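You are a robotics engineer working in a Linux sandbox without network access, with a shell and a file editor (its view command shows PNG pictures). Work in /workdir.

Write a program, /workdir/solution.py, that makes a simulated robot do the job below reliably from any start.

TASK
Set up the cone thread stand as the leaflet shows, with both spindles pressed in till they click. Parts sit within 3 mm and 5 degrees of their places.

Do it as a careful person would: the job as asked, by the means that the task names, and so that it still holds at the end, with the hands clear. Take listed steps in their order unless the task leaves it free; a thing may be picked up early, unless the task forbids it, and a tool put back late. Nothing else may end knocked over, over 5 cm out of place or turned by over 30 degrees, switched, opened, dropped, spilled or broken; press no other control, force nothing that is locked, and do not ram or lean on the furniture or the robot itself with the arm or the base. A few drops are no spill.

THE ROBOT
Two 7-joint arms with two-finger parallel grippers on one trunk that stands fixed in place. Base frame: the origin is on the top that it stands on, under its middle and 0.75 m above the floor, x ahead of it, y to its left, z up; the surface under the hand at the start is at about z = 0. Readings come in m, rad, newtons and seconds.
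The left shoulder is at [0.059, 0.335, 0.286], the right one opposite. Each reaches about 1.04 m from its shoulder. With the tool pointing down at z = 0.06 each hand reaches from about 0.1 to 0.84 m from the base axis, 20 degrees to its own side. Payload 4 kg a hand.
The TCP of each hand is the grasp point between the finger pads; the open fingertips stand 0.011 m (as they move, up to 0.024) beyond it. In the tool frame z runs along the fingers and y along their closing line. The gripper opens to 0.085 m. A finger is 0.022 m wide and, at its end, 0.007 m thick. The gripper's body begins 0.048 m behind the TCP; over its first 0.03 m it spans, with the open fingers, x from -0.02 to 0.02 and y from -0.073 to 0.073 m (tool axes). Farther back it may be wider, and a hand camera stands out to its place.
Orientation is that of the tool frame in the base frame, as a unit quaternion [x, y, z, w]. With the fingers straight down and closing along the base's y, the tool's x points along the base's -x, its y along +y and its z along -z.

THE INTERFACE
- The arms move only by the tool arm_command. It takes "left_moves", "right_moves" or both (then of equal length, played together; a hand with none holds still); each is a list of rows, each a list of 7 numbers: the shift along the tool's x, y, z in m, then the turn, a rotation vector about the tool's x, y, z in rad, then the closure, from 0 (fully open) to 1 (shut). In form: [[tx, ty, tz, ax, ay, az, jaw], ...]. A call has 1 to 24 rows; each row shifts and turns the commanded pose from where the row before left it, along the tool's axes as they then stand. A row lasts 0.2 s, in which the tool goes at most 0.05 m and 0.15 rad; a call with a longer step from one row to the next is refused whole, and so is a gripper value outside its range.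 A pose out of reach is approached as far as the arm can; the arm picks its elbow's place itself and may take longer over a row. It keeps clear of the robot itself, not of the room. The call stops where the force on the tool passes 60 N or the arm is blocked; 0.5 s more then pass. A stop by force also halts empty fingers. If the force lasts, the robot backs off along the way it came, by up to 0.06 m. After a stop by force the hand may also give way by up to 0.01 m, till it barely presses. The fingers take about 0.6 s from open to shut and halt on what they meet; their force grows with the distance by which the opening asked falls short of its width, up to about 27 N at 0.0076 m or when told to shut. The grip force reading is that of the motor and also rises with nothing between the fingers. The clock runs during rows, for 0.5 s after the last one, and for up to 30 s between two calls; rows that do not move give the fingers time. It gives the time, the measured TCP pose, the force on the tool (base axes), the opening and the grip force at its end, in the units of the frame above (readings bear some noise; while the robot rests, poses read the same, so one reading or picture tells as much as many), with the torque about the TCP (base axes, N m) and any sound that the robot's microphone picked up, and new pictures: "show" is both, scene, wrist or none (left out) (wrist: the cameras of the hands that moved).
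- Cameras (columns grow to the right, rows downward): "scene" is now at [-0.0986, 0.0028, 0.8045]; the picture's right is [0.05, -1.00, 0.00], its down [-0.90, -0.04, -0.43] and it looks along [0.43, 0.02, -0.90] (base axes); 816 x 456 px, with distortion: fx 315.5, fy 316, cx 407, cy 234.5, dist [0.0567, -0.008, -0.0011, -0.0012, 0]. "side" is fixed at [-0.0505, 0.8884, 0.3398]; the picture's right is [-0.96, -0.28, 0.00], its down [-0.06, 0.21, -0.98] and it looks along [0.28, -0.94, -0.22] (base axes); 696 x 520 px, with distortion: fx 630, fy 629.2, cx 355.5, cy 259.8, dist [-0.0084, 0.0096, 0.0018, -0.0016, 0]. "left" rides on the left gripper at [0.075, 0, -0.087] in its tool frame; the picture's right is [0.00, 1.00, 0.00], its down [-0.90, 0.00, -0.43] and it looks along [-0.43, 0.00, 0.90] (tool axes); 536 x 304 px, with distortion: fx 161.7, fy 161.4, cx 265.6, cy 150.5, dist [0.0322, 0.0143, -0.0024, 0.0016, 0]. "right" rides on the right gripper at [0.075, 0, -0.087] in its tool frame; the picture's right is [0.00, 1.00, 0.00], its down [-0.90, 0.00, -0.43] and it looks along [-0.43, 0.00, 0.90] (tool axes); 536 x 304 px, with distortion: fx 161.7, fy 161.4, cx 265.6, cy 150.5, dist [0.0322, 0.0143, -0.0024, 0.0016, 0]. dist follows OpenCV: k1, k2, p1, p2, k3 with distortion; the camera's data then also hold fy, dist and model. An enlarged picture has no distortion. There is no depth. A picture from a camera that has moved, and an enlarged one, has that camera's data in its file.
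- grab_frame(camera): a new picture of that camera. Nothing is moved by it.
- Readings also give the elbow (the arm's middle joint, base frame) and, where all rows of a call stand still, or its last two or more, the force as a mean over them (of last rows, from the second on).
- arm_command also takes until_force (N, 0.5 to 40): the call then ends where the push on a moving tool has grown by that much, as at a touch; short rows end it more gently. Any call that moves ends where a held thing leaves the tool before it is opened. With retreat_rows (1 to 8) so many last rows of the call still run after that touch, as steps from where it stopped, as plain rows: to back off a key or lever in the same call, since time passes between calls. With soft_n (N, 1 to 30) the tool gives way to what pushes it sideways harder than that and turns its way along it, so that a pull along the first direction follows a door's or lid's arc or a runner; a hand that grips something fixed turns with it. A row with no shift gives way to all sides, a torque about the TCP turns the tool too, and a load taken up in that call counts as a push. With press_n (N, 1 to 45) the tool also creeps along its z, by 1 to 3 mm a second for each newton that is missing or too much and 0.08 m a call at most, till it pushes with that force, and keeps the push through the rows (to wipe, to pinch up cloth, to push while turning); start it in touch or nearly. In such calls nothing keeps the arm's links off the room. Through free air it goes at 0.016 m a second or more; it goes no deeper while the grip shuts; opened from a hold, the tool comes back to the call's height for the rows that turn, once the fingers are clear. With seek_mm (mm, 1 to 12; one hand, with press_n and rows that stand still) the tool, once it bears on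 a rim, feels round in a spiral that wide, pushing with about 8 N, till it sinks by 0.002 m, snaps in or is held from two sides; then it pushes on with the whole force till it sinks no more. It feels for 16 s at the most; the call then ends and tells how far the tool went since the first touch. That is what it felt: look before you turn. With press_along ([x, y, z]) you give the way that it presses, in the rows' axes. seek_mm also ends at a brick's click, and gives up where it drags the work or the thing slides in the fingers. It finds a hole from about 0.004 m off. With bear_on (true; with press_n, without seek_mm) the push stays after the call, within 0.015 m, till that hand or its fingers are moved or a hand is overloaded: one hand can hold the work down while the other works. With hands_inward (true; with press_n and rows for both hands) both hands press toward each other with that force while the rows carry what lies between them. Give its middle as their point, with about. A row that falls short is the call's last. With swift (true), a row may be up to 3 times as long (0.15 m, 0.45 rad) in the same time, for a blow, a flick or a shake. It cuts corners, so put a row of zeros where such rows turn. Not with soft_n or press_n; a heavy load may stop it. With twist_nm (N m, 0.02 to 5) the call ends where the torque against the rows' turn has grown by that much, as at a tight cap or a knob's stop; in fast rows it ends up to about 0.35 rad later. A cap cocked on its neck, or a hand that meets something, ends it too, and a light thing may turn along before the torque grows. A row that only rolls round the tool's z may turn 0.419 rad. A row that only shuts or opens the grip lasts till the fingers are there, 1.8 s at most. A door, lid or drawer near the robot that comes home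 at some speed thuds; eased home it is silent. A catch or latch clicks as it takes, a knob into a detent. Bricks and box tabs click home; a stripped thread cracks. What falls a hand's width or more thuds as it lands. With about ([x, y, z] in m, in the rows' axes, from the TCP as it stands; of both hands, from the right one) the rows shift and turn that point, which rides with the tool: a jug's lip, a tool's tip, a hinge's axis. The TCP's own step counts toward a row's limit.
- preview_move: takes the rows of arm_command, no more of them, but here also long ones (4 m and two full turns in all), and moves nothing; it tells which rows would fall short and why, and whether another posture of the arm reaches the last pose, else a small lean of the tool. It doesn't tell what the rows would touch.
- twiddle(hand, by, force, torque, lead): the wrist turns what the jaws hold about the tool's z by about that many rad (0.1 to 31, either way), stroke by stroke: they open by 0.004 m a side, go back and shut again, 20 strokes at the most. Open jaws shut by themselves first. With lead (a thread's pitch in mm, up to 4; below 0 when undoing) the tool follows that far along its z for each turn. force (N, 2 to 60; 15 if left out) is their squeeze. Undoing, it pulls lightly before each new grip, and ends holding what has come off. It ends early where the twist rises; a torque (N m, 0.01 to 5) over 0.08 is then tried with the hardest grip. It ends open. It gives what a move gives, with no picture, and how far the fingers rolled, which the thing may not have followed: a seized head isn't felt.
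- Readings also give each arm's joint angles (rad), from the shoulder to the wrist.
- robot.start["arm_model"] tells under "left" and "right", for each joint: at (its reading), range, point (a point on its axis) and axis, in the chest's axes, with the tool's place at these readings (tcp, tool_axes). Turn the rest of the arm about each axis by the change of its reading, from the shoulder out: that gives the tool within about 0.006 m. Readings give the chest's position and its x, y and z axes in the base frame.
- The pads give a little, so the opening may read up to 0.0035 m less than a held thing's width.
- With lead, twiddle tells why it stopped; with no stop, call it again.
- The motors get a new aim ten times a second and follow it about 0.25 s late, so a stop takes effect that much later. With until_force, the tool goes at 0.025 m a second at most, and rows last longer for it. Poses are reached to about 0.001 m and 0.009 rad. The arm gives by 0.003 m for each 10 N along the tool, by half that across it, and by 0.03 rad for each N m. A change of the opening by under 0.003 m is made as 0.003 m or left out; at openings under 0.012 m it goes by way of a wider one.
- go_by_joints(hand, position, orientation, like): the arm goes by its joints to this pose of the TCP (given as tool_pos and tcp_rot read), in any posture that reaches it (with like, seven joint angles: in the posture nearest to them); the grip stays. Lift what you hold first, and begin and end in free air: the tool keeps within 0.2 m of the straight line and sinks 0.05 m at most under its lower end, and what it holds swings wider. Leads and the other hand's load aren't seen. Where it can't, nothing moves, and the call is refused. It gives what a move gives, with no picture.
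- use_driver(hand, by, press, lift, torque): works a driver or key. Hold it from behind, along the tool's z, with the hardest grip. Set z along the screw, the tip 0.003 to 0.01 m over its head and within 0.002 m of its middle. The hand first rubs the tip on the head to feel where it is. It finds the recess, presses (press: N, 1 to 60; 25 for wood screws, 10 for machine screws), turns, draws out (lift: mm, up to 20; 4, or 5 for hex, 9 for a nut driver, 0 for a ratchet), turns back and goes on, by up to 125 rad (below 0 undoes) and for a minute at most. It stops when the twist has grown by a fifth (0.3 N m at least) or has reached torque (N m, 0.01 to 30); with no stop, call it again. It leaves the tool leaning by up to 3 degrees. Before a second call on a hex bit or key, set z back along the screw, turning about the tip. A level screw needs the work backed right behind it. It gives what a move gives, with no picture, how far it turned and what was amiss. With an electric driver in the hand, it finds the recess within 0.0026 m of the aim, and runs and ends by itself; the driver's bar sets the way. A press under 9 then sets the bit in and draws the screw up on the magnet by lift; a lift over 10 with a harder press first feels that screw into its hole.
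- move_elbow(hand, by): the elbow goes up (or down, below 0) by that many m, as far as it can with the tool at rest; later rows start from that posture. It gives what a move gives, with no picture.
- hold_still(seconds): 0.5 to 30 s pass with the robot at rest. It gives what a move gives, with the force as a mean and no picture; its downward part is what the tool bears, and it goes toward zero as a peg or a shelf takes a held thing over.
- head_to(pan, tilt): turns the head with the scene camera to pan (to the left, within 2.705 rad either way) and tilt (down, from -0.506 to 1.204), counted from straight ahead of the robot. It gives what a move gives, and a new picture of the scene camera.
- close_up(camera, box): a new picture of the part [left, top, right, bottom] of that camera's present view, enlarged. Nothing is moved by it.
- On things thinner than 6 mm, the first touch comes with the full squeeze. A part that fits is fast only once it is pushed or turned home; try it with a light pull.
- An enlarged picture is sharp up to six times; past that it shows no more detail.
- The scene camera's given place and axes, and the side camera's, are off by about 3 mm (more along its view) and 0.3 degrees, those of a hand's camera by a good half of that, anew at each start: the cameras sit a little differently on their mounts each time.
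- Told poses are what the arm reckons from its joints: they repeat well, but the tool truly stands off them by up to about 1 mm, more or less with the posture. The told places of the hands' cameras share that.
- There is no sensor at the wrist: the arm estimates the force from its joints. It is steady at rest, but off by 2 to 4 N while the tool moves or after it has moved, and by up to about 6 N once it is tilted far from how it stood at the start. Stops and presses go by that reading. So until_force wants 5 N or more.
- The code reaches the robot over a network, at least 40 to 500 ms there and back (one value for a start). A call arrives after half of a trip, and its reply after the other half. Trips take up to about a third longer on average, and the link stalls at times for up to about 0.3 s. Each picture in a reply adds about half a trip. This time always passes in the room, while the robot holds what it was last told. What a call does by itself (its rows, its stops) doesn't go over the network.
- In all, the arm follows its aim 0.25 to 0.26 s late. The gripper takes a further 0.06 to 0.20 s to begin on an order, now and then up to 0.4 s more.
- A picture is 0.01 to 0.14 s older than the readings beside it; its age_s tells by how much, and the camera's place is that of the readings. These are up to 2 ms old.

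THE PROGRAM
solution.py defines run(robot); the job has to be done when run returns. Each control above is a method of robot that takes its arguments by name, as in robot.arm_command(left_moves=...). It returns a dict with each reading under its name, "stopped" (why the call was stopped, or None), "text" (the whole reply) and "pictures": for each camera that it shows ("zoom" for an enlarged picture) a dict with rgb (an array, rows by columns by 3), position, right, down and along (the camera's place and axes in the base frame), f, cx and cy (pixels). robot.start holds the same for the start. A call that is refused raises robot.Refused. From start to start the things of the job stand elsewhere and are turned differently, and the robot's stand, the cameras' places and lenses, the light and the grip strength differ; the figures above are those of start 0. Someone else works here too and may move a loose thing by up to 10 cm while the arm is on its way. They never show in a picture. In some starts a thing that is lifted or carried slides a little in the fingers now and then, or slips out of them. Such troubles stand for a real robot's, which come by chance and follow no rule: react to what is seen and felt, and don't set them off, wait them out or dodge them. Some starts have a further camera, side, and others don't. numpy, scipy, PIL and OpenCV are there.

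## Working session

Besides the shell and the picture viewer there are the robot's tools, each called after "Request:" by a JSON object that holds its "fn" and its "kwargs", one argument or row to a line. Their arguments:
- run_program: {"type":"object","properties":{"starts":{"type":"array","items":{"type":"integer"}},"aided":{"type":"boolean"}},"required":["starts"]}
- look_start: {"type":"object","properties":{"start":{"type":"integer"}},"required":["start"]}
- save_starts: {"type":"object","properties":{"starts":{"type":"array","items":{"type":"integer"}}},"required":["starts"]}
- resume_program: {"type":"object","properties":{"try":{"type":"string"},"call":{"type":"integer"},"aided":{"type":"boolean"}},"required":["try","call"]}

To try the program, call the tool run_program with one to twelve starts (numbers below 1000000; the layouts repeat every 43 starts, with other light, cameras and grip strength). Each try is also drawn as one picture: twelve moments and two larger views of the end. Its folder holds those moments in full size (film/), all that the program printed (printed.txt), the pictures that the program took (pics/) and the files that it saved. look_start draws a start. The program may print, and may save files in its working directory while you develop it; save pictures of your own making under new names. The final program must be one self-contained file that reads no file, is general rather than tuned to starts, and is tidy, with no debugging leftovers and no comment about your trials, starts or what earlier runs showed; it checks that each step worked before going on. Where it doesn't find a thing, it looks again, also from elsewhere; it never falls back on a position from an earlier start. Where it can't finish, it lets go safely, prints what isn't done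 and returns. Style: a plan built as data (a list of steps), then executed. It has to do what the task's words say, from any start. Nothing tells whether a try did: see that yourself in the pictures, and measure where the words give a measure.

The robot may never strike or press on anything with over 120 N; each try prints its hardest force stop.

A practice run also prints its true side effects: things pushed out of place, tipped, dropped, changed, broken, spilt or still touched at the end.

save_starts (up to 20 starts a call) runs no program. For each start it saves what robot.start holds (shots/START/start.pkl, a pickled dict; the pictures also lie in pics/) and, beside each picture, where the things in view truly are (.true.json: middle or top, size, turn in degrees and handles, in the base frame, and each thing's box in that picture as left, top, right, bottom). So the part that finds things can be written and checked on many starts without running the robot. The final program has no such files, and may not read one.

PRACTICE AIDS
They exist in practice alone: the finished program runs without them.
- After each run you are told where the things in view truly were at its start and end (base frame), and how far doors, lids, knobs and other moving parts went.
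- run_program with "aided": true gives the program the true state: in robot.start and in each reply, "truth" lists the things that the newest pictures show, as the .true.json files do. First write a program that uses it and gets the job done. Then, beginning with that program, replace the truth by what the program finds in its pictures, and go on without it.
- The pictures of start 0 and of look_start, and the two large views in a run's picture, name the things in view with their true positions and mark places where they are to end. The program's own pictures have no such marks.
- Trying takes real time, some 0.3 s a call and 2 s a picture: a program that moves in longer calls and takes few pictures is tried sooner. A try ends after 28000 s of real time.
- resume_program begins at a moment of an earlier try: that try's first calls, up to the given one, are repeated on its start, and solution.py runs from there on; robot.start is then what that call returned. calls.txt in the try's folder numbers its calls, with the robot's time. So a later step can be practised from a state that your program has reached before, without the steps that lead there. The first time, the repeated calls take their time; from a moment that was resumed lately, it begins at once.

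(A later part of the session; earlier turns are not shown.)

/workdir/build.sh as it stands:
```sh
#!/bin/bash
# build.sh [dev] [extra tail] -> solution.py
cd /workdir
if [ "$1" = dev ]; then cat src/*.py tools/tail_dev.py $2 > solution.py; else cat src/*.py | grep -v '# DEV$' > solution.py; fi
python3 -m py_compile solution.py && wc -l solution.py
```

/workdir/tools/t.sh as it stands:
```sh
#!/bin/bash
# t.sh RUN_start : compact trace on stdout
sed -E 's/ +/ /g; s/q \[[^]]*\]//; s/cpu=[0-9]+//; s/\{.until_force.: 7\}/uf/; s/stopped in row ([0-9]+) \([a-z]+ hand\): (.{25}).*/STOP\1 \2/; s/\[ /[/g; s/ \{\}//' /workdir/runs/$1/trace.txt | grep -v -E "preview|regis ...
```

Request:
{"fn": "run_program", "kwargs": {
  "starts": [46,44,47,48],
  "aided": true
}}

```text
start 46: the program ran to its end; ended at 401 s after 341 calls; force stops 0; side effects: none; picture: runs/032_start46/film.png
truly, at the start (base frame, m): thread stand base middle [0.31, 0.007, 0.017], turned 6.0 degrees; cone holder middle [0.314, 0.279, 0.027], turned -117.0 degrees; thread cone middle [0.234, -0.365, 0.043], turned 46.0 degrees; cone holder middle [0.324, 0.19, 0.027], turned -100.0 degrees; thread cone middle [0.268, -0.159, 0.051], turned -159.0 degrees; guide mast middle [0.363, -0.239, 0.121], turned -91.0 degrees; spindle middle [0.376, 0.307, 0.051], turned -90.0 degrees; spindle middle [0.377, 0.257, 0.051], turned -90.0 degrees; thread stand leaflet middle [0.576, -0.079, 0.133], turned -88.0 degrees; spindle board middle [0.322, 0.257, 0.012], turned -90.0 degrees; thread cone board middle [0.303, -0.238, 0.017], turned -91.0 degrees
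truly, at the end (base frame, m): thread stand base middle [0.31, 0.007, 0.017], turned 6.0 degrees; cone holder middle [0.367, 0.013, 0.039], turned -97.0 degrees; thread cone middle [0.251, 0.002, 0.067], turned 52.0 degrees; cone holder middle [0.252, 0.002, 0.039], turned -80.0 degrees; thread cone middle [0.368, 0.013, 0.067], turned 162.0 degrees; guide mast middle [0.31, 0.007, 0.12], turned 6.0 degrees; spindle middle [0.252, 0.002, 0.05], turned -130.0 degrees; spindle middle [0.368, 0.013, 0.05], turned -159.0 degrees; doll quilt middle [0.434, 0.464, 0.021], its own corners [[0.407, 0.5, 0.001], [0.343, 0.368, 0.013], [0.494, 0.375, 0.001], [0.448, 0.553, 0.005]], 28% lying open; spindle board middle [0.322, 0.257, 0.012], turned -90.0 degrees; thread cone board middle [0.303, -0.238, 0.017], turned -91.0 degrees
done: press the left spindle into the base
done: press the right spindle into the base
done: slide a holder onto the left spindle
done: slide a holder onto the right spindle
done: set the red cone on the left holder
done: set the blue cone on the right holder
stand the mast in its socket, eyes over the cones: INJECTED drop of mast
done: stand the mast in its socket, eyes over the cones

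start 44: the program ran to its end; ended at 403 s after 360 calls; force stops 0; side effects: none; picture: runs/032_start44/film.png
truly, at the start (base frame, m): thread stand base middle [0.313, -0.012, 0.017], turned -18.0 degrees; cone holder middle [0.295, 0.307, 0.027], turned -86.0 degrees; thread cone middle [0.251, -0.332, 0.051], turned 102.0 degrees; cone holder middle [0.217, 0.177, 0.027], turned -97.0 degrees; thread cone middle [0.287, -0.197, 0.051], turned 25.0 degrees; guide mast middle [0.36, -0.247, 0.121], turned -88.0 degrees; spindle middle [0.36, 0.285, 0.051], turned -90.0 degrees; spindle middle [0.36, 0.235, 0.051], turned -90.0 degrees; thread stand leaflet middle [0.551, -0.081, 0.133], turned -89.0 degrees; spindle board middle [0.305, 0.235, 0.012], turned -90.0 degrees; thread cone board middle [0.3, -0.248, 0.017], turned -88.0 degrees; doll quilt middle [0.434, 0.464, 0.021], its own corners [[0.407, 0.5, 0.001], [0.343, 0.368, 0.013], [0.494, 0.375, 0.001], [0.448, 0.553, 0.005]], 28% lying open
truly, at the end (base frame, m): thread stand base middle [0.313, -0.012, 0.017], turned -18.0 degrees; cone holder middle [0.369, -0.03, 0.039], turned -134.0 degrees; thread cone middle [0.259, 0.005, 0.067], turned 144.0 degrees; cone holder middle [0.258, 0.005, 0.039], turned -39.0 degrees; thread cone middle [0.37, -0.031, 0.067], turned 113.0 degrees; guide mast middle [0.313, -0.012, 0.12], turned -18.0 degrees; spindle middle [0.369, -0.03, 0.05], turned -168.0 degrees; spindle middle [0.258, 0.005, 0.05], turned -107.0 degrees; doll quilt middle [0.434, 0.464, 0.021], its own corners [[0.407, 0.5, 0.001], [0.343, 0.368, 0.013], [0.494, 0.375, 0.001], [0.448, 0.553, 0.005]], 28% lying open; thread cone board middle [0.3,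 -0.248, 0.017], turned -88.0 degrees; spindle board middle [0.305, 0.235, 0.012], turned -90.0 degrees
done: press the left spindle into the base
done: press the right spindle into the base
done: slide a holder onto the left spindle
done: slide a holder onto the right spindle
done: set the red cone on the left holder
set the blue cone on the right holder: the blue cone is not where it was
done: set the blue cone on the right holder
stand the mast in its socket, eyes over the cones: INJECTED drop of mast
done: stand the mast in its socket, eyes over the cones

start 47: the program ran to its end; ended at 383 s after 338 calls; force stops 0; side effects: none; picture: runs/032_start47/film.png
truly, at the start (base frame, m): thread stand base middle [0.254, -0.026, 0.017], turned 147.0 degrees; cone holder middle [0.413, 0.2, 0.024], turned 8.0 degrees; thread cone middle [0.199, -0.273, 0.051], turned -3.0 degrees; cone holder middle [0.252, 0.136, 0.024], turned -13.0 degrees; thread cone middle [0.261, -0.165, 0.051], turned -6.0 degrees; guide mast middle [0.351, -0.241, 0.121], turned -88.0 degrees; spindle middle [0.337, 0.301, 0.051], turned -76.0 degrees; spindle middle [0.349, 0.252, 0.051], turned -76.0 degrees; thread cone board middle [0.291, -0.243, 0.017], turned -88.0 degrees; thread stand leaflet middle [0.554, -0.051, 0.133], turned -89.0 degrees; spindle board middle [0.295, 0.239, 0.012], turned -76.0 degrees
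truly, at the end (base frame, m): thread stand base middle [0.254, -0.026, 0.017], turned 147.0 degrees; cone holder middle [0.206, 0.005, 0.039], turned -8.0 degrees; thread cone middle [0.305, -0.059, 0.067], turned 23.0 degrees; cone holder middle [0.303, -0.058, 0.039], turned 59.0 degrees; thread cone middle [0.206, 0.005, 0.067], turned 81.0 degrees; guide mast middle [0.254, -0.026, 0.12], turned 146.0 degrees; spindle middle [0.206, 0.006, 0.05], turned -108.0 degrees; spindle middle [0.303, -0.058, 0.05], turned -48.0 degrees; doll quilt middle [0.434, 0.464, 0.021], its own corners [[0.407, 0.5, 0.001], [0.343, 0.368, 0.013], [0.494, 0.376, 0.001], [0.448, 0.553, 0.005]], 28% lying open; spindle board middle [0.295, 0.239, 0.012], turned -76.0 degrees; thread cone board middle [0.291, -0.243, 0.017], turned -88.0 degrees
done: press the left spindle into the base
done: press the right spindle into the base
done: slide a holder onto the left spindle
done: slide a holder onto the right spindle
done: set the red cone on the left holder
done: set the blue cone on the right holder
stand the mast in its socket, eyes over the cones: INJECTED drop of mast
done: stand the mast in its socket, eyes over the cones

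start 48: the program ran to its end; ended at 630 s after 430 calls; force stops 0; side effects: none; picture: runs/032_start48/film.png
truly, at the start (base frame, m): thread stand base middle [0.235, 0.025, 0.017], turned 113.0 degrees; cone holder middle [0.396, 0.133, 0.019], turned -93.0 degrees; thread cone middle [0.236, -0.324, 0.051], turned 151.0 degrees; cone holder middle [0.234, 0.207, 0.025], turned 111.0 degrees; thread cone middle [0.16, -0.096, 0.023], turned -162.0 degrees; guide mast middle [0.354, -0.253, 0.121], turned -91.0 degrees; spindle middle [0.378, 0.31, 0.051], turned -82.0 degrees; spindle middle [0.386, 0.26, 0.051], turned -82.0 degrees; thread stand leaflet middle [0.546, -0.105, 0.133], turned -93.0 degrees; spindle board middle [0.331, 0.252, 0.012], turned -82.0 degrees; thread cone board middle [0.294, -0.253, 0.017], turned -91.0 degrees; doll quilt middle [0.434, 0.464, 0.021], its own corners [[0.407, 0.5, 0.001], [0.343, 0.368, 0.013], [0.494, 0.375, 0.001], [0.448, 0.553, 0.005]], 28% lying open
truly, at the end (base frame, m): thread stand base middle [0.235, 0.025, 0.017], turned 113.0 degrees; cone holder middle [0.259, -0.029, 0.039], turned -40.0 degrees; thread cone middle [0.259, -0.029, 0.067], turned -171.0 degrees; cone holder middle [0.212, 0.078, 0.039], turned 150.0 degrees; thread cone middle [0.213, 0.079, 0.067], turned 34.0 degrees; guide mast middle [0.235, 0.025, 0.12], turned -67.0 degrees; spindle middle [0.212, 0.078, 0.05], turned -173.0 degrees; spindle middle [0.258, -0.028, 0.05], turned -142.0 degrees; doll quilt middle [0.434, 0.464, 0.021], its own corners [[0.407, 0.5, 0.001], [0.343, 0.368, 0.013], [0.494, 0.375, 0.001], [0.448, 0.553, 0.005]], 28% lying open; spindle board middle [0.331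, 0.252, 0.012], turned -81.0 degrees; thread cone board middle [0.294, -0.253, 0.017], turned -91.0 degrees; thread stand leaflet middle [0.546, -0.105, 0.133], turned -93.0 degrees
done: press the left spindle into the base
done: press the right spindle into the base
done: slide a holder onto the left spindle
slide a holder onto the right spindle: the holder slipped out of the fingers
slide a holder onto the right spindle: the holder had to be moved first
done: slide a holder onto the right spindle
done: set the red cone on the left holder
done: set the blue cone on the right holder
stand the mast in its socket, eyes over the cones: INJECTED drop of mast
stand the mast in its socket, eyes over the cones: the mast had to be moved first
done: stand the mast in its socket, eyes over the cones
```

```bash
cd /workdir && ls runs/032_start47; cat tools/tail_dev.py | head -70; grep -h "seated" runs/032_start47/trace.txt; cat tools/odd.sh; cat tools/ends.py
```

```text
calls.txt
film
film.png
log.pkl
pics
printed.txt
solution.py
survey.pkl
trace.txt


# ======================= development tail (never in the final file)
import pickle, time, traceback
_LOG = dict(views=[], fits=[])
_NAMES = {id(v.shape): k for k, v in list(globals().items()) if isinstance(v, Kind)}
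_NAMES[id(OPEN_PADS)] = "PADS"
_T0 = time.process_time()
_out = open("trace.txt", "w")
def trace(*a): print(*a, file=_out, flush=True)
_print = print
def print(*a, **k):
    _print(*a, **({"file": _out, "flush": True} | k))
    if not k and not str(a[0]).startswith("  "): _print(*a)
_call = Rig.call
def _call2(self, control, **kw):
    self.n = getattr(self, "n", 0) + 1
    r = _call(self, control, **kw)
    if control == "close_up":
        self.lastpic = r["pictures"]["zoom"]
    else:
        extra = [l[:260] for l in r["text"].split("\n") if l and not l.startswith(("left_", "right_", "chest", "head pan", "t:", "left joints", "right joints", "truth", "stopped"))]
        h = "left" if "left_moves" in kw else "right"
        rows = kw.get(h + "_moves", [])
        if control == "arm_command":
            trace("#%d t=%.0f cpu=%.0f" % (self.n, r["t"], time.process_time() - _T0), h, len(rows), {k: v for k, v in kw.items() if "moves" not in k}, r[h + "_tool_pos"], "F", r[h + "_wrist_force"], "w", r[h + "_grip_width"], "q", np.round(r[h + "_joint angles"], 1).tolist(), (r["stopped"] or "")[:90], [e for e in extra if "stopped in" not in e] or "")
        else:
            trace("#%d" % self.n, control, extra)
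    return r
Rig.call = _call2
_look = Rig.look
def _look2(self, camera, points, margin=0.0):
    v = _look(self, camera, points, margin)
    if v is not None:
        v.index = len(_LOG["views"])
        p = dict(self.lastpic); p["rgb"] = cv2.imencode(".png", p["rgb"])[1]
        _LOG["views"].append(dict(pic=p, cam=camera.name, pose=v.pose, doubt=v.doubt, call=self.n, screen=cv2.imencode(".png", (np.clip(v.screen, 0, 6.5) * 1e4).astype(np.uint16))[1],
                                  arms={a.name: (a.pose, a.joints, a.opening) for a in self.arms}))
    return v
Rig.look = _look2
_fit = fit
def fit(shape, pose, views, play, others=()):
    m = _fit(shape, pose, views, play, others)
    who = sys._getframe(1).f_code.co_name
    if who == "inspect": who = sys._getframe(2).f_code.co_name
    _LOG["fits"].append(dict(shape=_NAMES[id(shape)], pose=pose, views=[(v.index, v.pose, v.doubt) for v in views], play=(play.shift, play.turn, play.pivot), who=who,
                             hulls=[h.astype(np.float32) for h in others], out=(m.pose, m.shown, m.agreed, m.spread, m.quality)))
    if who not in ("guesses", "<genexpr>"):
        trace("   fit%d" % (len(_LOG["fits"]) - 1), who, _NAMES[id(shape)], [v.camera.name[0] + str(v.index) for v in views], "q%.2f/%.2f" % (m.quality, m.likeness), np.round(m.agreed, 2), np.round(m.shown, 2), "at", np.round(m.pose[:3, 3] * 1000, 1), "moved", np.round((m.pose - pose)[:3, 3] * 1000, 1), "lean %.1f" % (lean_of(m.pose) / DEG))
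    return m
_survey = Job.survey
def _survey2(self):
    _survey(self)
    _LOG["survey"] = [(p.name, p.known, p.pose.copy()) for p in self.bench.parts]
    trace("surveyed; missing:", [p.name for p in self.bench.parts if not p.known])
    pickle.dump(_LOG["survey"], open("survey.pkl", "wb"))
Job.survey = _survey2
_grip = Job.grip
def _grip2(self, arm, part, grasp):
    trace("  grasp", arm.name, part.name, "tilt %d" % (lean_of(grasp.pose @ DOWN) / DEG), "pinch" * grasp.grip.pinch, "cost %.1f" % grasp.cost)
    _grip(self, arm, part, grasp)
Job.grip = _grip2
import sys
np.set_printoptions(suppress=True)
_run = run
def run(robot):
    try:
        _run(robot)
    except Exception:
        traceback.print_exc(file=sys.stdout); traceback.print_exc(file=_out)
  seated [-0.01  0.12 -0.17] 0.2 [0.76 0.67 0.6 ]
  seated [0.01 0.01 0.5 ] 0.5 [0.79 0.68 0.83]
  seated [-0.67  0.1   0.03] 0.3 [0.73 0.84 0.84]
  seated [-0.31  0.05  0.24] 0.5 [0.78 0.81 0.67]
  seated [-0.13  0.56  0.48] 0.2 [0.67 0.73 0.57]
  seated [-0.17  0.49  0.3 ] 0.1 [0.69 0.7  0.62]
  seated [ 0.08  0.1  -0.64] 0.2 [0.81 0.75 0.78]
#!/bin/bash
# odd.sh RUN : near misses in the traces
for d in /workdir/runs/$1*; do r=$(basename $d); echo "== $r $(/workdir/tools/t.sh $r | awk '
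/grasp/{name=$3; n=0; a=0}
/sounded/{n++; if (n>1) printf "resound(%s) ",name; if ($2>6||$2<-3) printf "slide(%s %s) ",name,$2}
/align /{a++; if (a==5) printf "align5(%s) ",name}
/touched while/{printf "touch(%s) ",name}
/sought/{printf "seek(%s) ",name}
/fingertips/{printf "tips(%s) ",$2}
/seated/{gsub(/[][]/," "); if ($2*$2+$3*$3>2.5||$4*$4>3||$5>1.8) printf "seat(%s %s %s %s %s) ",name,$2,$3,$4,$5}
/missing: \[.+\]/{printf "%s ",$0}
/out of reach|blocked/{printf "REACH "}
/thud/{printf "thud "}
')"; done
# ends.py RUN... -> /tmp/o.png : the last enlarged head and hand views of each try
import sys,glob,json
from PIL import Image,ImageDraw
tiles=[]
for run in sys.argv[1:]:
    for d in sorted(glob.glob(f'/workdir/runs/{run}*'),key=lambda d:(d[:-1].split('_')[0],int(d.split('start')[-1]))):
        fs=sorted(glob.glob(d+'/pics/*_zoom.png'),key=lambda f:int(f.split('/')[-1].split('_')[0]))[-3:]
        fs.sort(key=lambda f:-json.load(open(f[:-3]+'json'))['position'][2])
        t=Image.new('RGB',(640,182))
        for k,f in enumerate(fs[:2]): t.paste(Image.open(f).convert('RGB').resize((320,182)),(320*k,0))
        ImageDraw.Draw(t).text((3,3),d.split('/')[-1],fill=(255,255,0));tiles.append(t)
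m=Image.new('RGB',(1290,184*((len(tiles)+1)//2)))
for k,t in enumerate(tiles): m.paste(t,(650*(k%2),184*(k//2)))
m.save('/tmp/o.png')
```

```bash
cd /workdir && (cat tools/inject.py; echo 'INJECT=("spindle","red cone"); SEED=7') > /tmp/exp.py; ./build.sh dev /tmp/exp.py
```

```text
2121 solution.py
```

Request:
{"fn": "run_program", "kwargs": {
  "starts": [3,9,14,21,26,33,38,41],
  "aided": true
}}

```text
start 3: the program ran to its end; ended at 503 s after 440 calls; force stops 0; side effects: none; picture: runs/033_start3/film.png
truly, at the start (base frame, m): thread stand base middle [0.31, 0.007, 0.017], turned 6.0 degrees; cone holder middle [0.314, 0.279, 0.027], turned -117.0 degrees; thread cone middle [0.234, -0.365, 0.043], turned 46.0 degrees; cone holder middle [0.324, 0.19, 0.027], turned -100.0 degrees; thread cone middle [0.268, -0.159, 0.051], turned -159.0 degrees; guide mast middle [0.363, -0.239, 0.121], turned -91.0 degrees; spindle middle [0.376, 0.307, 0.051], turned -90.0 degrees; spindle middle [0.377, 0.257, 0.051], turned -90.0 degrees; thread stand leaflet middle [0.576, -0.079, 0.133], turned -88.0 degrees; thread cone board middle [0.303, -0.238, 0.017], turned -91.0 degrees; spindle board middle [0.322, 0.257, 0.012], turned -90.0 degrees
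truly, at the end (base frame, m): thread stand base middle [0.31, 0.007, 0.017], turned 6.0 degrees; cone holder middle [0.368, 0.013, 0.039], turned -98.0 degrees; thread cone middle [0.252, 0.001, 0.067], turned 128.0 degrees; cone holder middle [0.252, 0.002, 0.039], turned -80.0 degrees; thread cone middle [0.367, 0.012, 0.067], turned 161.0 degrees; guide mast middle [0.31, 0.007, 0.12], turned 5.0 degrees; spindle middle [0.252, 0.002, 0.05], turned -85.0 degrees; spindle middle [0.368, 0.013, 0.05], turned 154.0 degrees; doll quilt middle [0.434, 0.464, 0.021], its own corners [[0.407, 0.5, 0.001], [0.343, 0.368, 0.013], [0.494, 0.375, 0.001], [0.448, 0.553, 0.005]], 28% lying open; spindle board middle [0.322, 0.257, 0.012], turned -90.0 degrees; thread cone board middle [0.303, -0.238, 0.017], turned -91.0 degrees
press the left spindle into the base: INJECTED drop of spindle
done: press the left spindle into the base
done: press the right spindle into the base
done: slide a holder onto the left spindle
done: slide a holder onto the right spindle
set the red cone on the left holder: INJECTED drop of red cone
set the red cone on the left holder: no way to carry the red cone to its place
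done: set the red cone on the left holder
done: set the blue cone on the right holder
done: stand the mast in its socket, eyes over the cones

start 9: the program ran to its end; ended at 488 s after 394 calls; force stops 0; side effects: none; picture: runs/033_start9/film.png
truly, at the start (base frame, m): thread stand base middle [0.215, 0.02, 0.017], turned 158.0 degrees; cone holder middle [0.302, 0.21, 0.027], turned -29.0 degrees; thread cone middle [0.185, -0.297, 0.043], turned -128.0 degrees; cone holder middle [0.236, 0.152, 0.027], turned -175.0 degrees; thread cone middle [0.231, -0.187, 0.051], turned 74.0 degrees; guide mast middle [0.38, -0.248, 0.121], turned -93.0 degrees; spindle middle [0.344, 0.285, 0.051], turned -85.0 degrees; spindle middle [0.348, 0.235, 0.051], turned -85.0 degrees; thread stand leaflet middle [0.579, -0.121, 0.133], turned -87.0 degrees; spindle board middle [0.293, 0.23, 0.012], turned -85.0 degrees; thread cone board middle [0.32, -0.245, 0.017], turned -93.0 degrees; doll quilt middle [0.434, 0.464, 0.021], its own corners [[0.407, 0.5, 0.001], [0.343, 0.368, 0.013], [0.494, 0.375, 0.001], [0.448, 0.553, 0.005]], 28% lying open
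truly, at the end (base frame, m): thread stand base middle [0.215, 0.02, 0.017], turned 158.0 degrees; cone holder middle [0.269, -0.002, 0.039], turned -22.0 degrees; thread cone middle [0.27, -0.002, 0.067], turned -91.0 degrees; cone holder middle [0.162, 0.042, 0.039], turned -123.0 degrees; thread cone middle [0.163, 0.041, 0.067], turned 65.0 degrees; guide mast middle [0.215, 0.02, 0.12], turned -23.0 degrees; spindle middle [0.269, -0.002, 0.05], turned -112.0 degrees; spindle middle [0.162, 0.042, 0.05], turned -143.0 degrees; doll quilt middle [0.434, 0.464, 0.021], its own corners [[0.407, 0.5, 0.001], [0.343, 0.368, 0.013], [0.494, 0.375, 0.001], [0.448, 0.553, 0.005]], 28% lying open; thread cone board middle [0.32, -0.246, 0.017], turned -93.0 degrees; spindle board middle [0.293, 0.23, 0.012], turned -85.0 degrees; thread stand leaflet middle [0.579, -0.121, 0.133], turned -87.0 degrees
press the left spindle into the base: INJECTED drop of spindle
done: press the left spindle into the base
done: press the right spindle into the base
done: slide a holder onto the left spindle
done: slide a holder onto the right spindle
set the red cone on the left holder: INJECTED drop of red cone
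set the red cone on the left holder: the red cone had to be moved first
done: set the red cone on the left holder
done: set the blue cone on the right holder
done: stand the mast in its socket, eyes over the cones

start 14: the program ran to its end; ended at 548 s after 410 calls; force stops 0; side effects: none; picture: runs/033_start14/film.png
truly, at the start (base frame, m): thread stand base middle [0.327, -0.001, 0.017], turned 49.0 degrees; cone holder middle [0.307, 0.319, 0.027], turned -24.0 degrees; thread cone middle [0.255, -0.408, 0.023], turned 151.0 degrees; cone holder middle [0.279, 0.165, 0.024], turned 164.0 degrees; thread cone middle [0.296, -0.19, 0.051], turned -146.0 degrees; guide mast middle [0.365, -0.245, 0.121], turned -90.0 degrees; spindle middle [0.361, 0.302, 0.051], turned -94.0 degrees; spindle middle [0.357, 0.252, 0.051], turned -94.0 degrees; thread stand leaflet middle [0.556, 0.032, 0.133], turned -94.0 degrees; spindle board middle [0.303, 0.255, 0.012], turned -94.0 degrees; thread cone board middle [0.305, -0.245, 0.017], turned -90.0 degrees; doll quilt middle [0.434, 0.464, 0.021], its own corners [[0.407, 0.5, 0.001], [0.343, 0.368, 0.013], [0.494, 0.375, 0.001], [0.448, 0.553, 0.005]], 28% lying open
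truly, at the end (base frame, m): thread stand base middle [0.327, -0.001, 0.017], turned 49.0 degrees; cone holder middle [0.366, 0.042, 0.039], turned -21.0 degrees; thread cone middle [0.288, -0.045, 0.067], turned -159.0 degrees; cone holder middle [0.289, -0.045, 0.039], turned -114.0 degrees; thread cone middle [0.365, 0.043, 0.067], turned -8.0 degrees; guide mast middle [0.327, -0.001, 0.12], turned -131.0 degrees; spindle middle [0.365, 0.042, 0.05], turned -147.0 degrees; spindle middle [0.289, -0.045, 0.05], turned 113.0 degrees; doll quilt middle [0.434, 0.464, 0.021], its own corners [[0.407, 0.5, 0.001], [0.343, 0.368, 0.013], [0.494, 0.375, 0.001], [0.448, 0.553, 0.005]], 28% lying open; spindle board middle [0.302, 0.255, 0.012], turned -94.0 degrees; thread cone board middle [0.305, -0.245, 0.017], turned -90.0 degrees
press the left spindle into the base: INJECTED drop of spindle
press the left spindle into the base: the spindle slipped out of the fingers
done: press the left spindle into the base
done: press the right spindle into the base
done: slide a holder onto the left spindle
done: slide a holder onto the right spindle
set the red cone on the left holder: INJECTED drop of red cone
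done: set the red cone on the left holder
done: set the blue cone on the right holder
done: stand the mast in its socket, eyes over the cones

start 21: the program ran to its end; ended at 484 s after 386 calls; force stops 0; side effects: none; picture: runs/033_start21/film.png
truly, at the start (base frame, m): thread stand base middle [0.286, 0.016, 0.017], turned 16.0 degrees; cone holder middle [0.204, 0.318, 0.027], turned -90.0 degrees; thread cone middle [0.081, -0.217, 0.043], turned -131.0 degrees; cone holder middle [0.167, 0.217, 0.027], turned -52.0 degrees; thread cone middle [0.246, -0.129, 0.051], turned -155.0 degrees; guide mast middle [0.329, -0.194, 0.121], turned -84.0 degrees; spindle middle [0.304, 0.329, 0.051], turned -90.0 degrees; spindle middle [0.304, 0.279, 0.051], turned -90.0 degrees; thread stand leaflet middle [0.517, 0.069, 0.133], turned -93.0 degrees; spindle board middle [0.249, 0.278, 0.012], turned -90.0 degrees; thread cone board middle [0.269, -0.2, 0.017], turned -84.0 degrees
truly, at the end (base frame, m): thread stand base middle [0.286, 0.016, 0.017], turned 16.0 degrees; cone holder middle [0.231, -0.001, 0.039], turned -104.0 degrees; thread cone middle [0.231, 0.0, 0.067], turned -152.0 degrees; cone holder middle [0.342, 0.032, 0.039], turned -66.0 degrees; thread cone middle [0.342, 0.031, 0.067], turned -34.0 degrees; guide mast middle [0.286, 0.016, 0.12], turned -164.0 degrees; spindle middle [0.342, 0.032, 0.05], turned -169.0 degrees; spindle middle [0.23, 0.0, 0.05], turned -74.0 degrees; doll quilt middle [0.384, 0.514, 0.021], its own corners [[0.357, 0.55, 0.001], [0.293, 0.418, 0.013], [0.444, 0.426, 0.001], [0.398, 0.603, 0.005]], 28% lying open; spindle board middle [0.249, 0.278, 0.012], turned -90.0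 degrees; thread cone board middle [0.27, -0.199, 0.017], turned -84.0 degrees; thread stand leaflet middle [0.517, 0.069, 0.133], turned -93.0 degrees
press the left spindle into the base: INJECTED drop of spindle
done: press the left spindle into the base
done: press the right spindle into the base
done: slide a holder onto the left spindle
done: slide a holder onto the right spindle
set the red cone on the left holder: INJECTED drop of red cone
done: set the red cone on the left holder
done: set the blue cone on the right holder
done: stand the mast in its socket, eyes over the cones

start 26: the program ran to its end; ended at 575 s after 453 calls; force stops 0; side effects: none; picture: runs/033_start26/film.png
truly, at the start (base frame, m): thread stand base middle [0.25, -0.025, 0.017], turned 176.0 degrees; cone holder middle [0.254, 0.329, 0.024], turned 20.0 degrees; thread cone middle [0.23, -0.31, 0.051], turned 149.0 degrees; cone holder middle [0.405, 0.188, 0.023], turned 49.0 degrees; thread cone middle [0.284, -0.193, 0.051], turned -115.0 degrees; guide mast middle [0.36, -0.243, 0.121], turned -91.0 degrees; spindle middle [0.36, 0.278, 0.051], turned -96.0 degrees; spindle middle [0.355, 0.229, 0.051], turned -96.0 degrees; thread stand leaflet middle [0.584, 0.004, 0.133], turned -90.0 degrees; thread cone board middle [0.3, -0.242, 0.017], turned -91.0 degrees; spindle board middle [0.3, 0.234, 0.012], turned -96.0 degrees
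truly, at the end (base frame, m): thread stand base middle [0.239, -0.009, 0.017], turned 167.0 degrees; cone holder middle [0.254, 0.33, 0.024], turned 20.0 degrees; thread cone middle [0.23, -0.31, 0.051], turned 149.0 degrees; cone holder middle [0.405, 0.188, 0.023], turned 49.0 degrees; thread cone middle [0.284, -0.193, 0.051], turned -115.0 degrees; guide mast middle [0.36, -0.243, 0.121], turned -91.0 degrees; spindle middle [0.183, 0.004, 0.05], turned 143.0 degrees; spindle middle [0.295, -0.023, 0.05], turned -73.0 degrees; doll quilt middle [0.434, 0.464, 0.021], its own corners [[0.407, 0.5, 0.001], [0.343, 0.368, 0.013], [0.494, 0.375, 0.001], [0.448, 0.553, 0.005]], 28% lying open; thread cone board middle [0.3, -0.242, 0.017], turned -91.0 degrees; spindle board middle [0.3, 0.234, 0.012], turned -96.0 degrees
press the left spindle into the base: INJECTED drop of spindle
done: press the left spindle into the base
press the right spindle into the base: the spindle slipped out of the fingers
press the right spindle into the base: the spindle slipped out of the fingers
press the right spindle into the base: the spindle slipped out of the fingers
press the right spindle into the base: the spindle slipped out of the fingers
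press the right spindle into the base: the spindle slipped out of the fingers
press the right spindle into the base: the spindle slipped out of the fingers
press the right spindle into the base: the spindle slipped out of the fingers
press the right spindle into the base: the spindle slipped out of the fingers
press the right spindle into the base: the spindle slipped out of the fingers
press the right spindle into the base: the spindle slipped out of the fingers
press the right spindle into the base: the spindle slipped out of the fingers
press the right spindle into the base: the spindle slipped out of the fingers
not done: press the right spindle into the base
not done: slide a holder onto the left spindle
not done: slide a holder onto the right spindle
not done: set the red cone on the left holder
not done: set the blue cone on the right holder
not done: stand the mast in its socket, eyes over the cones

start 33: the program ran to its end; ended at 428 s after 378 calls; force stops 0; side effects: none; picture: runs/033_start33/film.png
truly, at the start (base frame, m): thread stand base middle [0.328, 0.002, 0.017], turned 5.0 degrees; cone holder middle [0.263, 0.173, 0.027], turned 9.0 degrees; thread cone middle [0.186, -0.296, 0.043], turned 86.0 degrees; cone holder middle [0.377, 0.19, 0.027], turned -125.0 degrees; thread cone middle [0.241, -0.181, 0.051], turned 31.0 degrees; guide mast middle [0.376, -0.249, 0.121], turned -95.0 degrees; spindle middle [0.343, 0.307, 0.051], turned -81.0 degrees; spindle middle [0.351, 0.257, 0.051], turned -81.0 degrees; thread stand leaflet middle [0.562, 0.02, 0.133], turned -94.0 degrees; thread cone board middle [0.316, -0.244, 0.017], turned -95.0 degrees; spindle board middle [0.297, 0.249, 0.012], turned -81.0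 degrees
truly, at the end (base frame, m): thread stand base middle [0.328, 0.002, 0.017], turned 5.0 degrees; cone holder middle [0.386, 0.007, 0.039], turned 74.0 degrees; thread cone middle [0.27, -0.003, 0.067], turned -1.0 degrees; cone holder middle [0.27, -0.004, 0.039], turned -77.0 degrees; thread cone middle [0.386, 0.007, 0.067], turned 65.0 degrees; guide mast middle [0.328, 0.002, 0.12], turned -175.0 degrees; spindle middle [0.27, -0.003, 0.05], turned -101.0 degrees; spindle middle [0.386, 0.007, 0.05], turned 111.0 degrees; doll quilt middle [0.434, 0.464, 0.02], its own corners [[0.407, 0.5, 0.001], [0.343, 0.368, 0.013], [0.496, 0.368, 0.001], [0.448, 0.553, 0.005]], 28% lying open; spindle board middle [0.296, 0.249, 0.012], turned -81.0 degrees; thread cone board middle [0.316, -0.244, 0.017], turned -95.0 degrees
press the left spindle into the base: INJECTED drop of spindle
done: press the left spindle into the base
done: press the right spindle into the base
done: slide a holder onto the left spindle
done: slide a holder onto the right spindle
set the red cone on the left holder: INJECTED drop of red cone
done: set the red cone on the left holder
done: set the blue cone on the right holder
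done: stand the mast in its socket, eyes over the cones

start 38: the program ran to its end; ended at 444 s after 411 calls; force stops 0; side effects: none; picture: runs/033_start38/film.png
truly, at the start (base frame, m): thread stand base middle [0.297, 0.123, 0.017], turned 27.0 degrees; cone holder middle [0.256, 0.428, 0.024], turned -110.0 degrees; thread cone middle [0.097, -0.185, 0.043], turned 131.0 degrees; cone holder middle [0.255, 0.333, 0.027], turned -138.0 degrees; thread cone middle [0.294, -0.06, 0.051], turned 146.0 degrees; guide mast middle [0.371, -0.14, 0.121], turned -93.0 degrees; spindle middle [0.354, 0.389, 0.051], turned -89.0 degrees; spindle middle [0.354, 0.339, 0.051], turned -89.0 degrees; thread cone board middle [0.311, -0.136, 0.017], turned -93.0 degrees; thread stand leaflet middle [0.546, 0.177, 0.133], turned -94.0 degrees; doll quilt middle [0.434, 0.564, 0.021], its own corners [[0.407, 0.6, 0.001], [0.343, 0.468, 0.013], [0.494, 0.475, 0.001], [0.448, 0.653, 0.005]], 28% lying open; spindle board middle [0.299, 0.338, 0.012], turned -89.0 degrees
truly, at the end (base frame, m): thread stand base middle [0.297, 0.123, 0.017], turned 27.0 degrees; cone holder middle [0.348, 0.15, 0.039], turned -172.0 degrees; thread cone middle [0.245, 0.098, 0.067], turned -176.0 degrees; cone holder middle [0.245, 0.096, 0.039], turned -142.0 degrees; thread cone middle [0.348, 0.149, 0.067], turned -97.0 degrees; guide mast middle [0.297, 0.123, 0.12], turned -153.0 degrees; spindle middle [0.348, 0.149, 0.05], turned -123.0 degrees; spindle middle [0.245, 0.097, 0.05], turned -168.0 degrees; spindle board middle [0.299, 0.338, 0.012], turned -89.0 degrees; doll quilt middle [0.434, 0.564, 0.021], its own corners [[0.407, 0.6,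 0.001], [0.343, 0.468, 0.013], [0.494, 0.475, 0.001], [0.448, 0.653, 0.005]], 28% lying open; thread stand leaflet middle [0.546, 0.177, 0.133], turned -94.0 degrees; thread cone board middle [0.311, -0.136, 0.017], turned -93.0 degrees
press the left spindle into the base: INJECTED drop of spindle
done: press the left spindle into the base
done: press the right spindle into the base
done: slide a holder onto the left spindle
done: slide a holder onto the right spindle
set the red cone on the left holder: INJECTED drop of red cone
done: set the red cone on the left holder
done: set the blue cone on the right holder
done: stand the mast in its socket, eyes over the cones

start 41: the program ran to its end; ended at 449 s after 394 calls; force stops 0; side effects: none; picture: runs/033_start41/film.png
truly, at the start (base frame, m): thread stand base middle [0.325, 0.053, 0.017], turned -2.0 degrees; cone holder middle [0.206, 0.243, 0.023], turned -54.0 degrees; thread cone middle [0.049, -0.212, 0.043], turned -148.0 degrees; cone holder middle [0.413, 0.409, 0.024], turned -1.0 degrees; thread cone middle [0.274, -0.117, 0.051], turned -169.0 degrees; guide mast middle [0.365, -0.145, 0.121], turned -90.0 degrees; spindle middle [0.364, 0.387, 0.051], turned -87.0 degrees; spindle middle [0.366, 0.337, 0.051], turned -87.0 degrees; spindle board middle [0.311, 0.334, 0.012], turned -87.0 degrees; doll quilt middle [0.434, 0.564, 0.021], its own corners [[0.407, 0.6, 0.001], [0.343, 0.468, 0.013], [0.494, 0.476, 0.001], [0.448, 0.653, 0.005]], 28% lying open; thread cone board middle [0.305, -0.145, 0.017], turned -90.0 degrees; thread stand leaflet middle [0.578, 0.033, 0.133], turned -88.0 degrees
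truly, at the end (base frame, m): thread stand base middle [0.325, 0.053, 0.017], turned -2.0 degrees; cone holder middle [0.383, 0.052, 0.039], turned -78.0 degrees; thread cone middle [0.268, 0.055, 0.067], turned -106.0 degrees; cone holder middle [0.267, 0.055, 0.039], turned 10.0 degrees; thread cone middle [0.384, 0.052, 0.067], turned 113.0 degrees; guide mast middle [0.325, 0.053, 0.12], turned -2.0 degrees; spindle middle [0.383, 0.051, 0.05], turned -168.0 degrees; spindle middle [0.267, 0.056, 0.05], turned -93.0 degrees; spindle board middle [0.313, 0.334, 0.012], turned -88.0 degrees; doll quilt middle [0.434, 0.564, 0.021], its own corners [[0.407, 0.6, 0.001], [0.343, 0.468, 0.013], [0.494, 0.476, 0.001], [0.448, 0.653, 0.005]], 28% lying open; thread cone board middle [0.305, -0.145, 0.017], turned -90.0 degrees
press the left spindle into the base: INJECTED drop of spindle
done: press the left spindle into the base
done: press the right spindle into the base
done: slide a holder onto the left spindle
done: slide a holder onto the right spindle
set the red cone on the left holder: INJECTED drop of red cone
done: set the red cone on the left holder
done: set the blue cone on the right holder
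done: stand the mast in its socket, eyes over the cones
```

```bash
cd /workdir && cat tools/t.sh; tools/t.sh 033_start26 | cut -c1-220 | head -120
```

```text
#!/bin/bash
# t.sh RUN_start : compact trace on stdout
sed -E 's/ +/ /g; s/q \[[^]]*\]//; s/cpu=[0-9]+//; s/\{.until_force.: 7\}/uf/; s/stopped in row ([0-9]+) \([a-z]+ hand\): (.{25}).*/STOP\1 \2/; s/\[ /[/g; s/ \{\}//' /workdir/runs/$1/trace.txt | grep -v -E "preview|register|genexpr" | awk '/surveyed/{f=1} f'
surveyed; missing: []
#41 t=84  left 1 [0.3508, 0.3694, 0.3702] F [1.0, -1.1, 0.4] w 0.0385  
#43 t=87  left 9 [0.382, 0.2965, 0.1713] F [1.1, 0.7, 1.2] w 0.0385  
 fit131 follow SPINDLE ['l31', 's32'] q0.76/0.76 [0.82 0.7 ] [1. 1.] at [357.9 276.4 9. ] moved [-0.5 0.3 1.2] lean 3.1
#46 t=89  left 1 [0.3833, 0.2967, 0.1714] F [-0.3, 0.6, 0.5] w 0.0385  
#47 t=91  left 8 uf [0.3735, 0.2889, 0.1342] F [0.0, 0.5, 0.9] w 0.0385  
 fit132 follow SPINDLE ['l33'] q0.84/0.84 [0.84] [1.] at [357.9 276.4 9.3] moved [0. 0. 0.3] lean 3.1
#49 t=93  left 1 [0.3739, 0.2898, 0.1339] F [0.5, -0.3, 0.3] w 0.0385  
#50 t=95  left 8 uf [0.3633, 0.2817, 0.0963] F [0.5, -0.3, 0.8] w 0.0385  
 fit133 follow SPINDLE ['l34'] q0.81/0.81 [0.81] [1.] at [357.2 276.2 8.7] moved [-0.8 -0.2 -0.6] lean 3.1
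 grasp left spindle tilt 15 cost 0.7
#52 t=97  left 1 [0.3633, 0.2817, 0.0966] F [0.6, -0.3, 1.2] w 0.0078  
#53 t=98  left 3 [0.3633, 0.2816, 0.1294] F [0.2, -0.6, -1.7] w 0.0078  
#55 t=102  left 15 [0.3372, -0.0067, 0.1926] F [0.1, 0.5, 0.0] w 0.0278  ['heard: thud']
press the left spindle into the base: INJECTED drop of spindle
#57 t=107  left 17 [0.3487, 0.3712, 0.3685] F [0.1, -0.8, -0.5] w 0.0278  
#58 t=108  left 1 [0.3487, 0.3708, 0.3692] F [0.2, -1.3, -0.7] w 0.0851  
 fit134 spot SPINDLE ['l37', 's38'] q0.25/0.25 [0.3 0.2] [1. 1.] at [358.1 275.5 6.8] moved [-1.9 -2.4 -0.4] lean 0.9
 fit135 spot SPINDLE ['s39', 'r40'] q0.22/0.22 [0.24 0.17] [1. 0.53] at [303.5 -28.2 8.9] moved [-6.4 -0.3 2.7] lean 0.6
 fit158 spot SPINDLE ['s41', 'r42'] q0.89/0.89 [0.89 0.9 ] [0.89 0.95] at [462.5 -78. 2. ] moved [5.4 0.1 -7.2] lean 88.1
#67 grab_frame ['taken']
 spot spindle True [0.474 -0.037 0.003] 88 [([0.473, -0.038, 0.004], 90), ([0.355, 0.229, 0.051], 0)]
#68 t=116  left 1 [0.3487, 0.3708, 0.3692] F [0.1, -1.3, -0.9] w 0.0385  
#70 t=119  left 10 [0.3764, 0.2165, 0.1738] F [0.1, -0.8, -0.6] w 0.0385  
 fit161 follow SPINDLE ['l43', 's44'] q0.73/0.73 [0.79 0.67] [1. 1.] at [354.7 228.9 8. ] moved [1.2 4. -0.8] lean 0.3
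#73 t=121  left 1 [0.3755, 0.2146, 0.1742] F [0.5, -0.5, 0.6] w 0.0385  
#74 t=124  left 9 uf [0.3655, 0.2214, 0.1343] F [0.3, -0.7, 1.9] w 0.0385  
 fit162 follow SPINDLE ['l45'] q0.80/0.80 [0.8] [1.] at [354.9 228.7 8. ] moved [0.2 -0.2 -0. ] lean 0.2
#76 t=125  left 1 [0.3667, 0.2212, 0.1346] F [-0.2, -0.9, 1.3] w 0.0385  
#77 t=127  left 9 uf [0.3572, 0.2266, 0.0952] F [1.2, -0.6, 1.1] w 0.0385  
 fit163 follow SPINDLE ['l46'] q0.71/0.71 [0.71] [1.] at [354.1 229.5 7.4] moved [-0.7 0.8 -0.6] lean 0.2
#79 t=129  left 1 uf [0.3574, 0.2277, 0.0952] F [0.4, -0.8, 1.4] w 0.0385  
 grasp left spindle tilt 15 cost 0.8
#80 t=130  left 1 [0.3574, 0.2276, 0.0952] F [0.5, -1.0, 1.3] w 0.0081  
#81 t=131  left 3 [0.3571, 0.2273, 0.127] F [1.2, -0.7, -1.4] w 0.0081  
#83 t=135  left 15 [0.3152, -0.0281, 0.1419] F [-0.7, -0.2, -0.1] w 0.0081  
 fit164 follow BASE ['l47', 's48'] q0.91/0.91 [0.91 0.91] [0.75 0.99] at [251.3 -24.8 -1.2] moved [-0.8 -0.8 -0. ] lean 0.1
#86 t=138  left 3 uf [0.3117, -0.0381, 0.1424] F [-0.2, -0.1, -0.1] w 0.0081  
#87 t=141  left 19 uf [0.3128, -0.0382, 0.1072] F [-0.8, -1.7, 0.5] w 0.0081  STOP15 the force on the tool cha
 sounded 0.6
#88 t=142  left 1 [0.3127, -0.038, 0.1124] F [0.0, 0.4, -2.0] w 0.0081  
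 fit168 gauge SPINDLE ['l49', 's50', 'r51'] q0.73/0.73 [0.84 0.63 0.52] [0.53 0.46 0.06] at [310.8 -37.9 24.1] moved [1.7 0.2 0. ] lean 0.3
 align spindle [-1.6 9.23 -2.24] 0.3 [0.84 0.63 0.52] [0.36 0.48 0.32]
#92 t=145  left 3 uf [0.3107, -0.0288, 0.1106] F [0.5, -0.6, -0.4] w 0.0081  
#93 t=146  left 1 uf [0.3109, -0.0297, 0.1093] F [0.1, -1.5, 0.2] w 0.0081  
#94 t=147  left 1 uf [0.3112, -0.0293, 0.1097] F [0.5, -1.7, 0.0] w 0.0081  
 fit172 gauge SPINDLE ['l52', 's53', 'r54'] q0.78/0.78 [0.81 0.74 0.78] [0.54 0.45 0.12] at [309.6 -28.6 21.4] moved [0.2 -0.1 0.1] lean 0.2
 align spindle [-0.37 -0.1 0.39] 0.32 [0.81 0.74 0.78] [0.37 0.53 0.33]
#98 t=150  left 8 uf [0.311, -0.0293, 0.0996] F [0.3, -0.3, 0.9] w 0.0081  
 down False [-0.4 0. -10.1] 5.1 False
#99 t=152  left 9 uf [0.3116, -0.0297, 0.0953] F [1.0, -1.5, 1.4] w 0.0081  STOP7 the force on the tool cha
 down True [0.2 -0.2 -14.4] 0.8 False
#100 t=155  left 8 {'until_force': 25} [0.3115, -0.0295, 0.0942] F [-2.2, 2.9, 22.5] w 0.0081  ['heard: snap']
 down False [-0.2 -0.2 -15.5] -0.3 True
#101 t=156  left 1 [0.3113, -0.0292, 0.0941] F [1.5, -1.3, 0.5] w 0.0289  
#102 t=158  left 4 [0.3326, -0.0304, 0.1622] F [0.4, -2.1, -1.5] w 0.0289  
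 fit176 gauge SPINDLE ['l55', 's56', 'r57'] q0.71/0.71 [0.8 0.6 0.75] [1. 1. 0.52] at [309.2 -28.7 6.2] moved [0. 0. 0.] lean 0.2
 seated [-0.04 -0.04 0.03] 0.2 [0.8 0.6 0.75]
done: press the left spindle into the base
#106 t=161  left 1 [0.3323, -0.0305, 0.1619] F [0.5, -2.1, -1.4] w 0.0237  
#108 t=166  left 17 [0.4555, -0.1049, 0.0997] F [-0.9, -1.8, 0.3] w 0.0237  
 fit177 follow SPINDLE ['l58', 's59'] q0.77/0.77 [0.77 0. ] [0.93 0. ] at [485.6 1.9 5.9] moved [0.2 -1.9 1.1] lean 89.7
#111 t=168  left 1 [0.4563, -0.1031, 0.1024] F [0.6, -1.1, -0.5] w 0.0237  
#112 t=170  left 8 uf [0.4615, -0.0846, 0.0712] F [0.7, -0.8, 0.2] w 0.0237  
 fit178 follow SPINDLE ['l60'] q0.86/0.86 [0.86] [0.93] at [485.7 2.2 6.6] moved [0. 0.3 0.7] lean 88.0
#114 t=171  left 1 [0.4628, -0.082, 0.0735] F [-0.5, -0.2, -0.8] w 0.0237  
#115 t=174  left 8 uf [0.4661, -0.0641, 0.0391] F [0.5, -1.7, 0.3] w 0.0237  
 fit179 follow SPINDLE ['l61'] q0.73/0.73 [0.73] [0.93] at [486. 2.8 6.3] moved [0.4 0.7 -0.3] lean 87.9
#117 t=178  left 14 uf [0.4662, -0.0652, 0.0265] F [-1.2, -1.6, 4.9] w 0.0237  
 grasp left spindle tilt 59 pinch cost 6.5
#118 t=179  left 1 [0.4658, -0.0651, 0.0267] F [-1.5, -1.9, 5.1] w 0.0081  
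#119 t=180  left 3 [0.4666, -0.0648, 0.056] F [-0.4, -0.1, -1.1] w 0.0081  
#121 t=186  left 24 [0.2203, -0.0128, 0.1785] F [0.7, -1.3, -0.2] w 0.0081  
#122 t=188  left 2 [0.2063, -0.0081, 0.1263] F [1.2, -0.6, 0.7] w 0.0081  
 fit180 follow BASE ['l62', 'r63'] q0.83/0.83 [0.93 0.83] [0.01 0.93] at [250.4 -24.8 -1.1] moved [-0.9 0. 0.1] lean 0.1
#125 t=190  left 2 uf [0.2128, -0.0165, 0.1272] F [-0.3, -0.1, -0.6] w 0.0081  
#126 t=193  left 19 uf [0.212, -0.0157, 0.0915] F [0.6, 0.1, 1.1] w 0.0081  STOP14 the force on the tool cha
 sounded 1.1
#127 t=194  left 1 [0.2119, -0.0156, 0.0969] F [-0.4, 0.0, -2.2] w 0.0081  
 fit184 gauge SPINDLE ['s65', 'r66'] q0.74/0.74 [0.73 0.75] [0.7 0.54] at [197.8 -27.9 23.7] moved [-0.9 -0.6 -0.5] lean 2.3
 align spindle [-5.26 6.93 -1.81] 2.29 [0.73 0.75] [0.44 0.39 0.42]
#131 t=197  left 3 uf [0.2082, -0.0062, 0.0938] F [0.4, -1.8, -0.9] w 0.0081  
#132 t=198  left 1 uf [0.2084, -0.0063, 0.0947] F [0.5, -1.0, -1.2] w 0.0081  
 fit188 gauge SPINDLE ['s68', 'r69'] q0.75/0.75 [0.76 0.73] [0.75 0.59] at [192.8 -20.9 22.2] moved [0. -0.2 -0. ] lean 1.1
 align spindle [-0.26 -0.1 -0.29] 1.03 [0.76 0.73] [0.46 0.36 0.42]
#136 t=200  left 2 uf [0.2095, -0.0057, 0.0936] F [0.1, -0.4, -0.5] w 0.0078  
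#137 t=201  left 8 uf [0.2091, -0.0059, 0.0934] F [0.2, -0.6, 0.9] w 0.0078  STOP4 the force on the tool cha
 down True [-0.5 -0.5 -0.1] 15.1 False
#138 t=216  left 2 {'press_n': 8, 'seek_mm': 4, 'press_along': [0.8913877147872821, -0.0072458842018129355, 0.4531836703682527]} [0.2093, -0.0048, 0.0896] F [3.2, -5.9, -2.4] w 0.0081  STOP2 it sank and bears again, 
 sought [0.1 0.4 -4. ]
#139 t=218  left 2 [0.2073, -0.0028, 0.1092] F [1.6, 1.5, 0.5] w 0.0  STOP2 the held thing left the t
#140 t=219  left 1 [0.2077, -0.0026, 0.1071] F [-0.2, 0.5, -0.3] w 0.0281  
press the right spindle into the base: the spindle slipped out of the fingers
#142 t=224  left 19 [0.3477, 0.3703, 0.3706] F [0.6, -1.1, 0.4] w 0.0281  
#143 t=226  left 1 [0.3477, 0.3701, 0.3707] F [0.8, -0.7, 0.4] w 0.0851  
 fit189 spot SPINDLE ['l72', 's73'] q0.22/0.22 [0.22 0.22] [1. 1.] at [353.2 224.5 8.3] moved [-1.6 -3.6 1. ] lean 1.0
 fit190 spot SPINDLE ['l74', 's75'] q0.26/0.26 [0.32 0.2 ] [1. 1.] at [358.1 275.3 6.2] moved [-1.8 -2.5 -1. ] lean 1.2
 fit191 spot SPINDLE ['s76', 'r77'] q0.77/0.77 [0.79 0.75] [1. 1.] at [192.2 -17.1 6.5] moved [-0.3 3.9 0.2] lean 0.3
#152 grab_frame ['taken']
 spot spindle True [0.192 -0.017 0.049] 0 [([0.191, -0.017, 0.05], 0), ([0.307, -0.028, 0.05], 0)]
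#153 t=231  left 1 [0.3477, 0.37, 0.3707] F [0.8, -0.8, 0.4] w 0.0385  
#155 t=236  left 19 [0.1897, -0.0168, 0.1768] F [1.1, -0.4, 0.4] w 0.0385  
 fit192 follow SPINDLE ['l78', 's79'] q0.84/0.84 [0.86 0.83] [1. 0.74] at [190.6 -17.1 8.8] moved [-1.6 0. 2.2] lean 1.3
#158 t=238  left 1 [0.1942, -0.0183, 0.1769] F [-0.4, 0.6, 0.3] w 0.0385  
#159 t=240  left 8 uf [0.1934, -0.0175, 0.1364] F [0.2, -0.2, 1.8] w 0.0385  
 fit193 follow SPINDLE ['l80'] q0.88/0.88 [0.88] [1.] at [188.7 -16.6 7.5] moved [-1.9 0.5 -1.2] lean 2.4
#161 t=242  left 1 [0.1941, -0.0188, 0.1368] F [-0.2, -1.0, 0.8] w 0.0385  
#162 t=244  left 9 uf [0.1924, -0.0171, 0.0951] F [0.7, -0.8, 1.2] w 0.0385  
 fit194 follow SPINDLE ['l81'] q0.72/0.72 [0.72] [1.] at [186.9 -16. 6.1] moved [-1.8 0.6 -1.4] lean 2.8
#164 t=245  left 1 uf [0.1911, -0.017, 0.0953] F [1.0, -1.4, 0.7] w 0.0385  
 grasp left spindle tilt 0 cost 1.1
#165 t=247  left 1 [0.191, -0.0173, 0.0954] F [0.9, -0.9, 0.7] w 0.0081  
#166 t=248  left 3 [0.1909, -0.018, 0.1277] F [-0.1, -1.0, -0.2] w 0.0  STOP3 the held thing left the t
#167 t=250  left 1 [0.1909, -0.0184, 0.1277] F [-0.1, -0.4, -0.4] w 0.0281  
press the right spindle into the base: the spindle slipped out of the fingers
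#169 t=255  left 20 [0.3504, 0.3714, 0.3694] F [0.3, -0.7, -0.4] w 0.0281  
#170 t=256  left 1 [0.3503, 0.371, 0.369] F [0.1, -0.2, 0.0] w 0.0851  
 fit195 spot SPINDLE ['l84', 's85'] q0.21/0.21 [0.24 0.19] [1. 1.] at [353.1 224.7 8.4] moved [-1.6 -3.4 1.1] lean 0.9
 fit196 spot SPINDLE ['l86', 's87'] q0.24/0.24 [0.29 0.2 ] [1. 1.] at [357.3 274.9 6.7] moved [-2.7 -2.9 -0.6] lean 0.9
 fit197 spot SPINDLE ['s88', 'r89'] q0.78/0.78 [0.8 0.76] [1. 1.] at [191.5 -15.5 6.7] moved [-1. 5.5 0.3] lean 0.3
```

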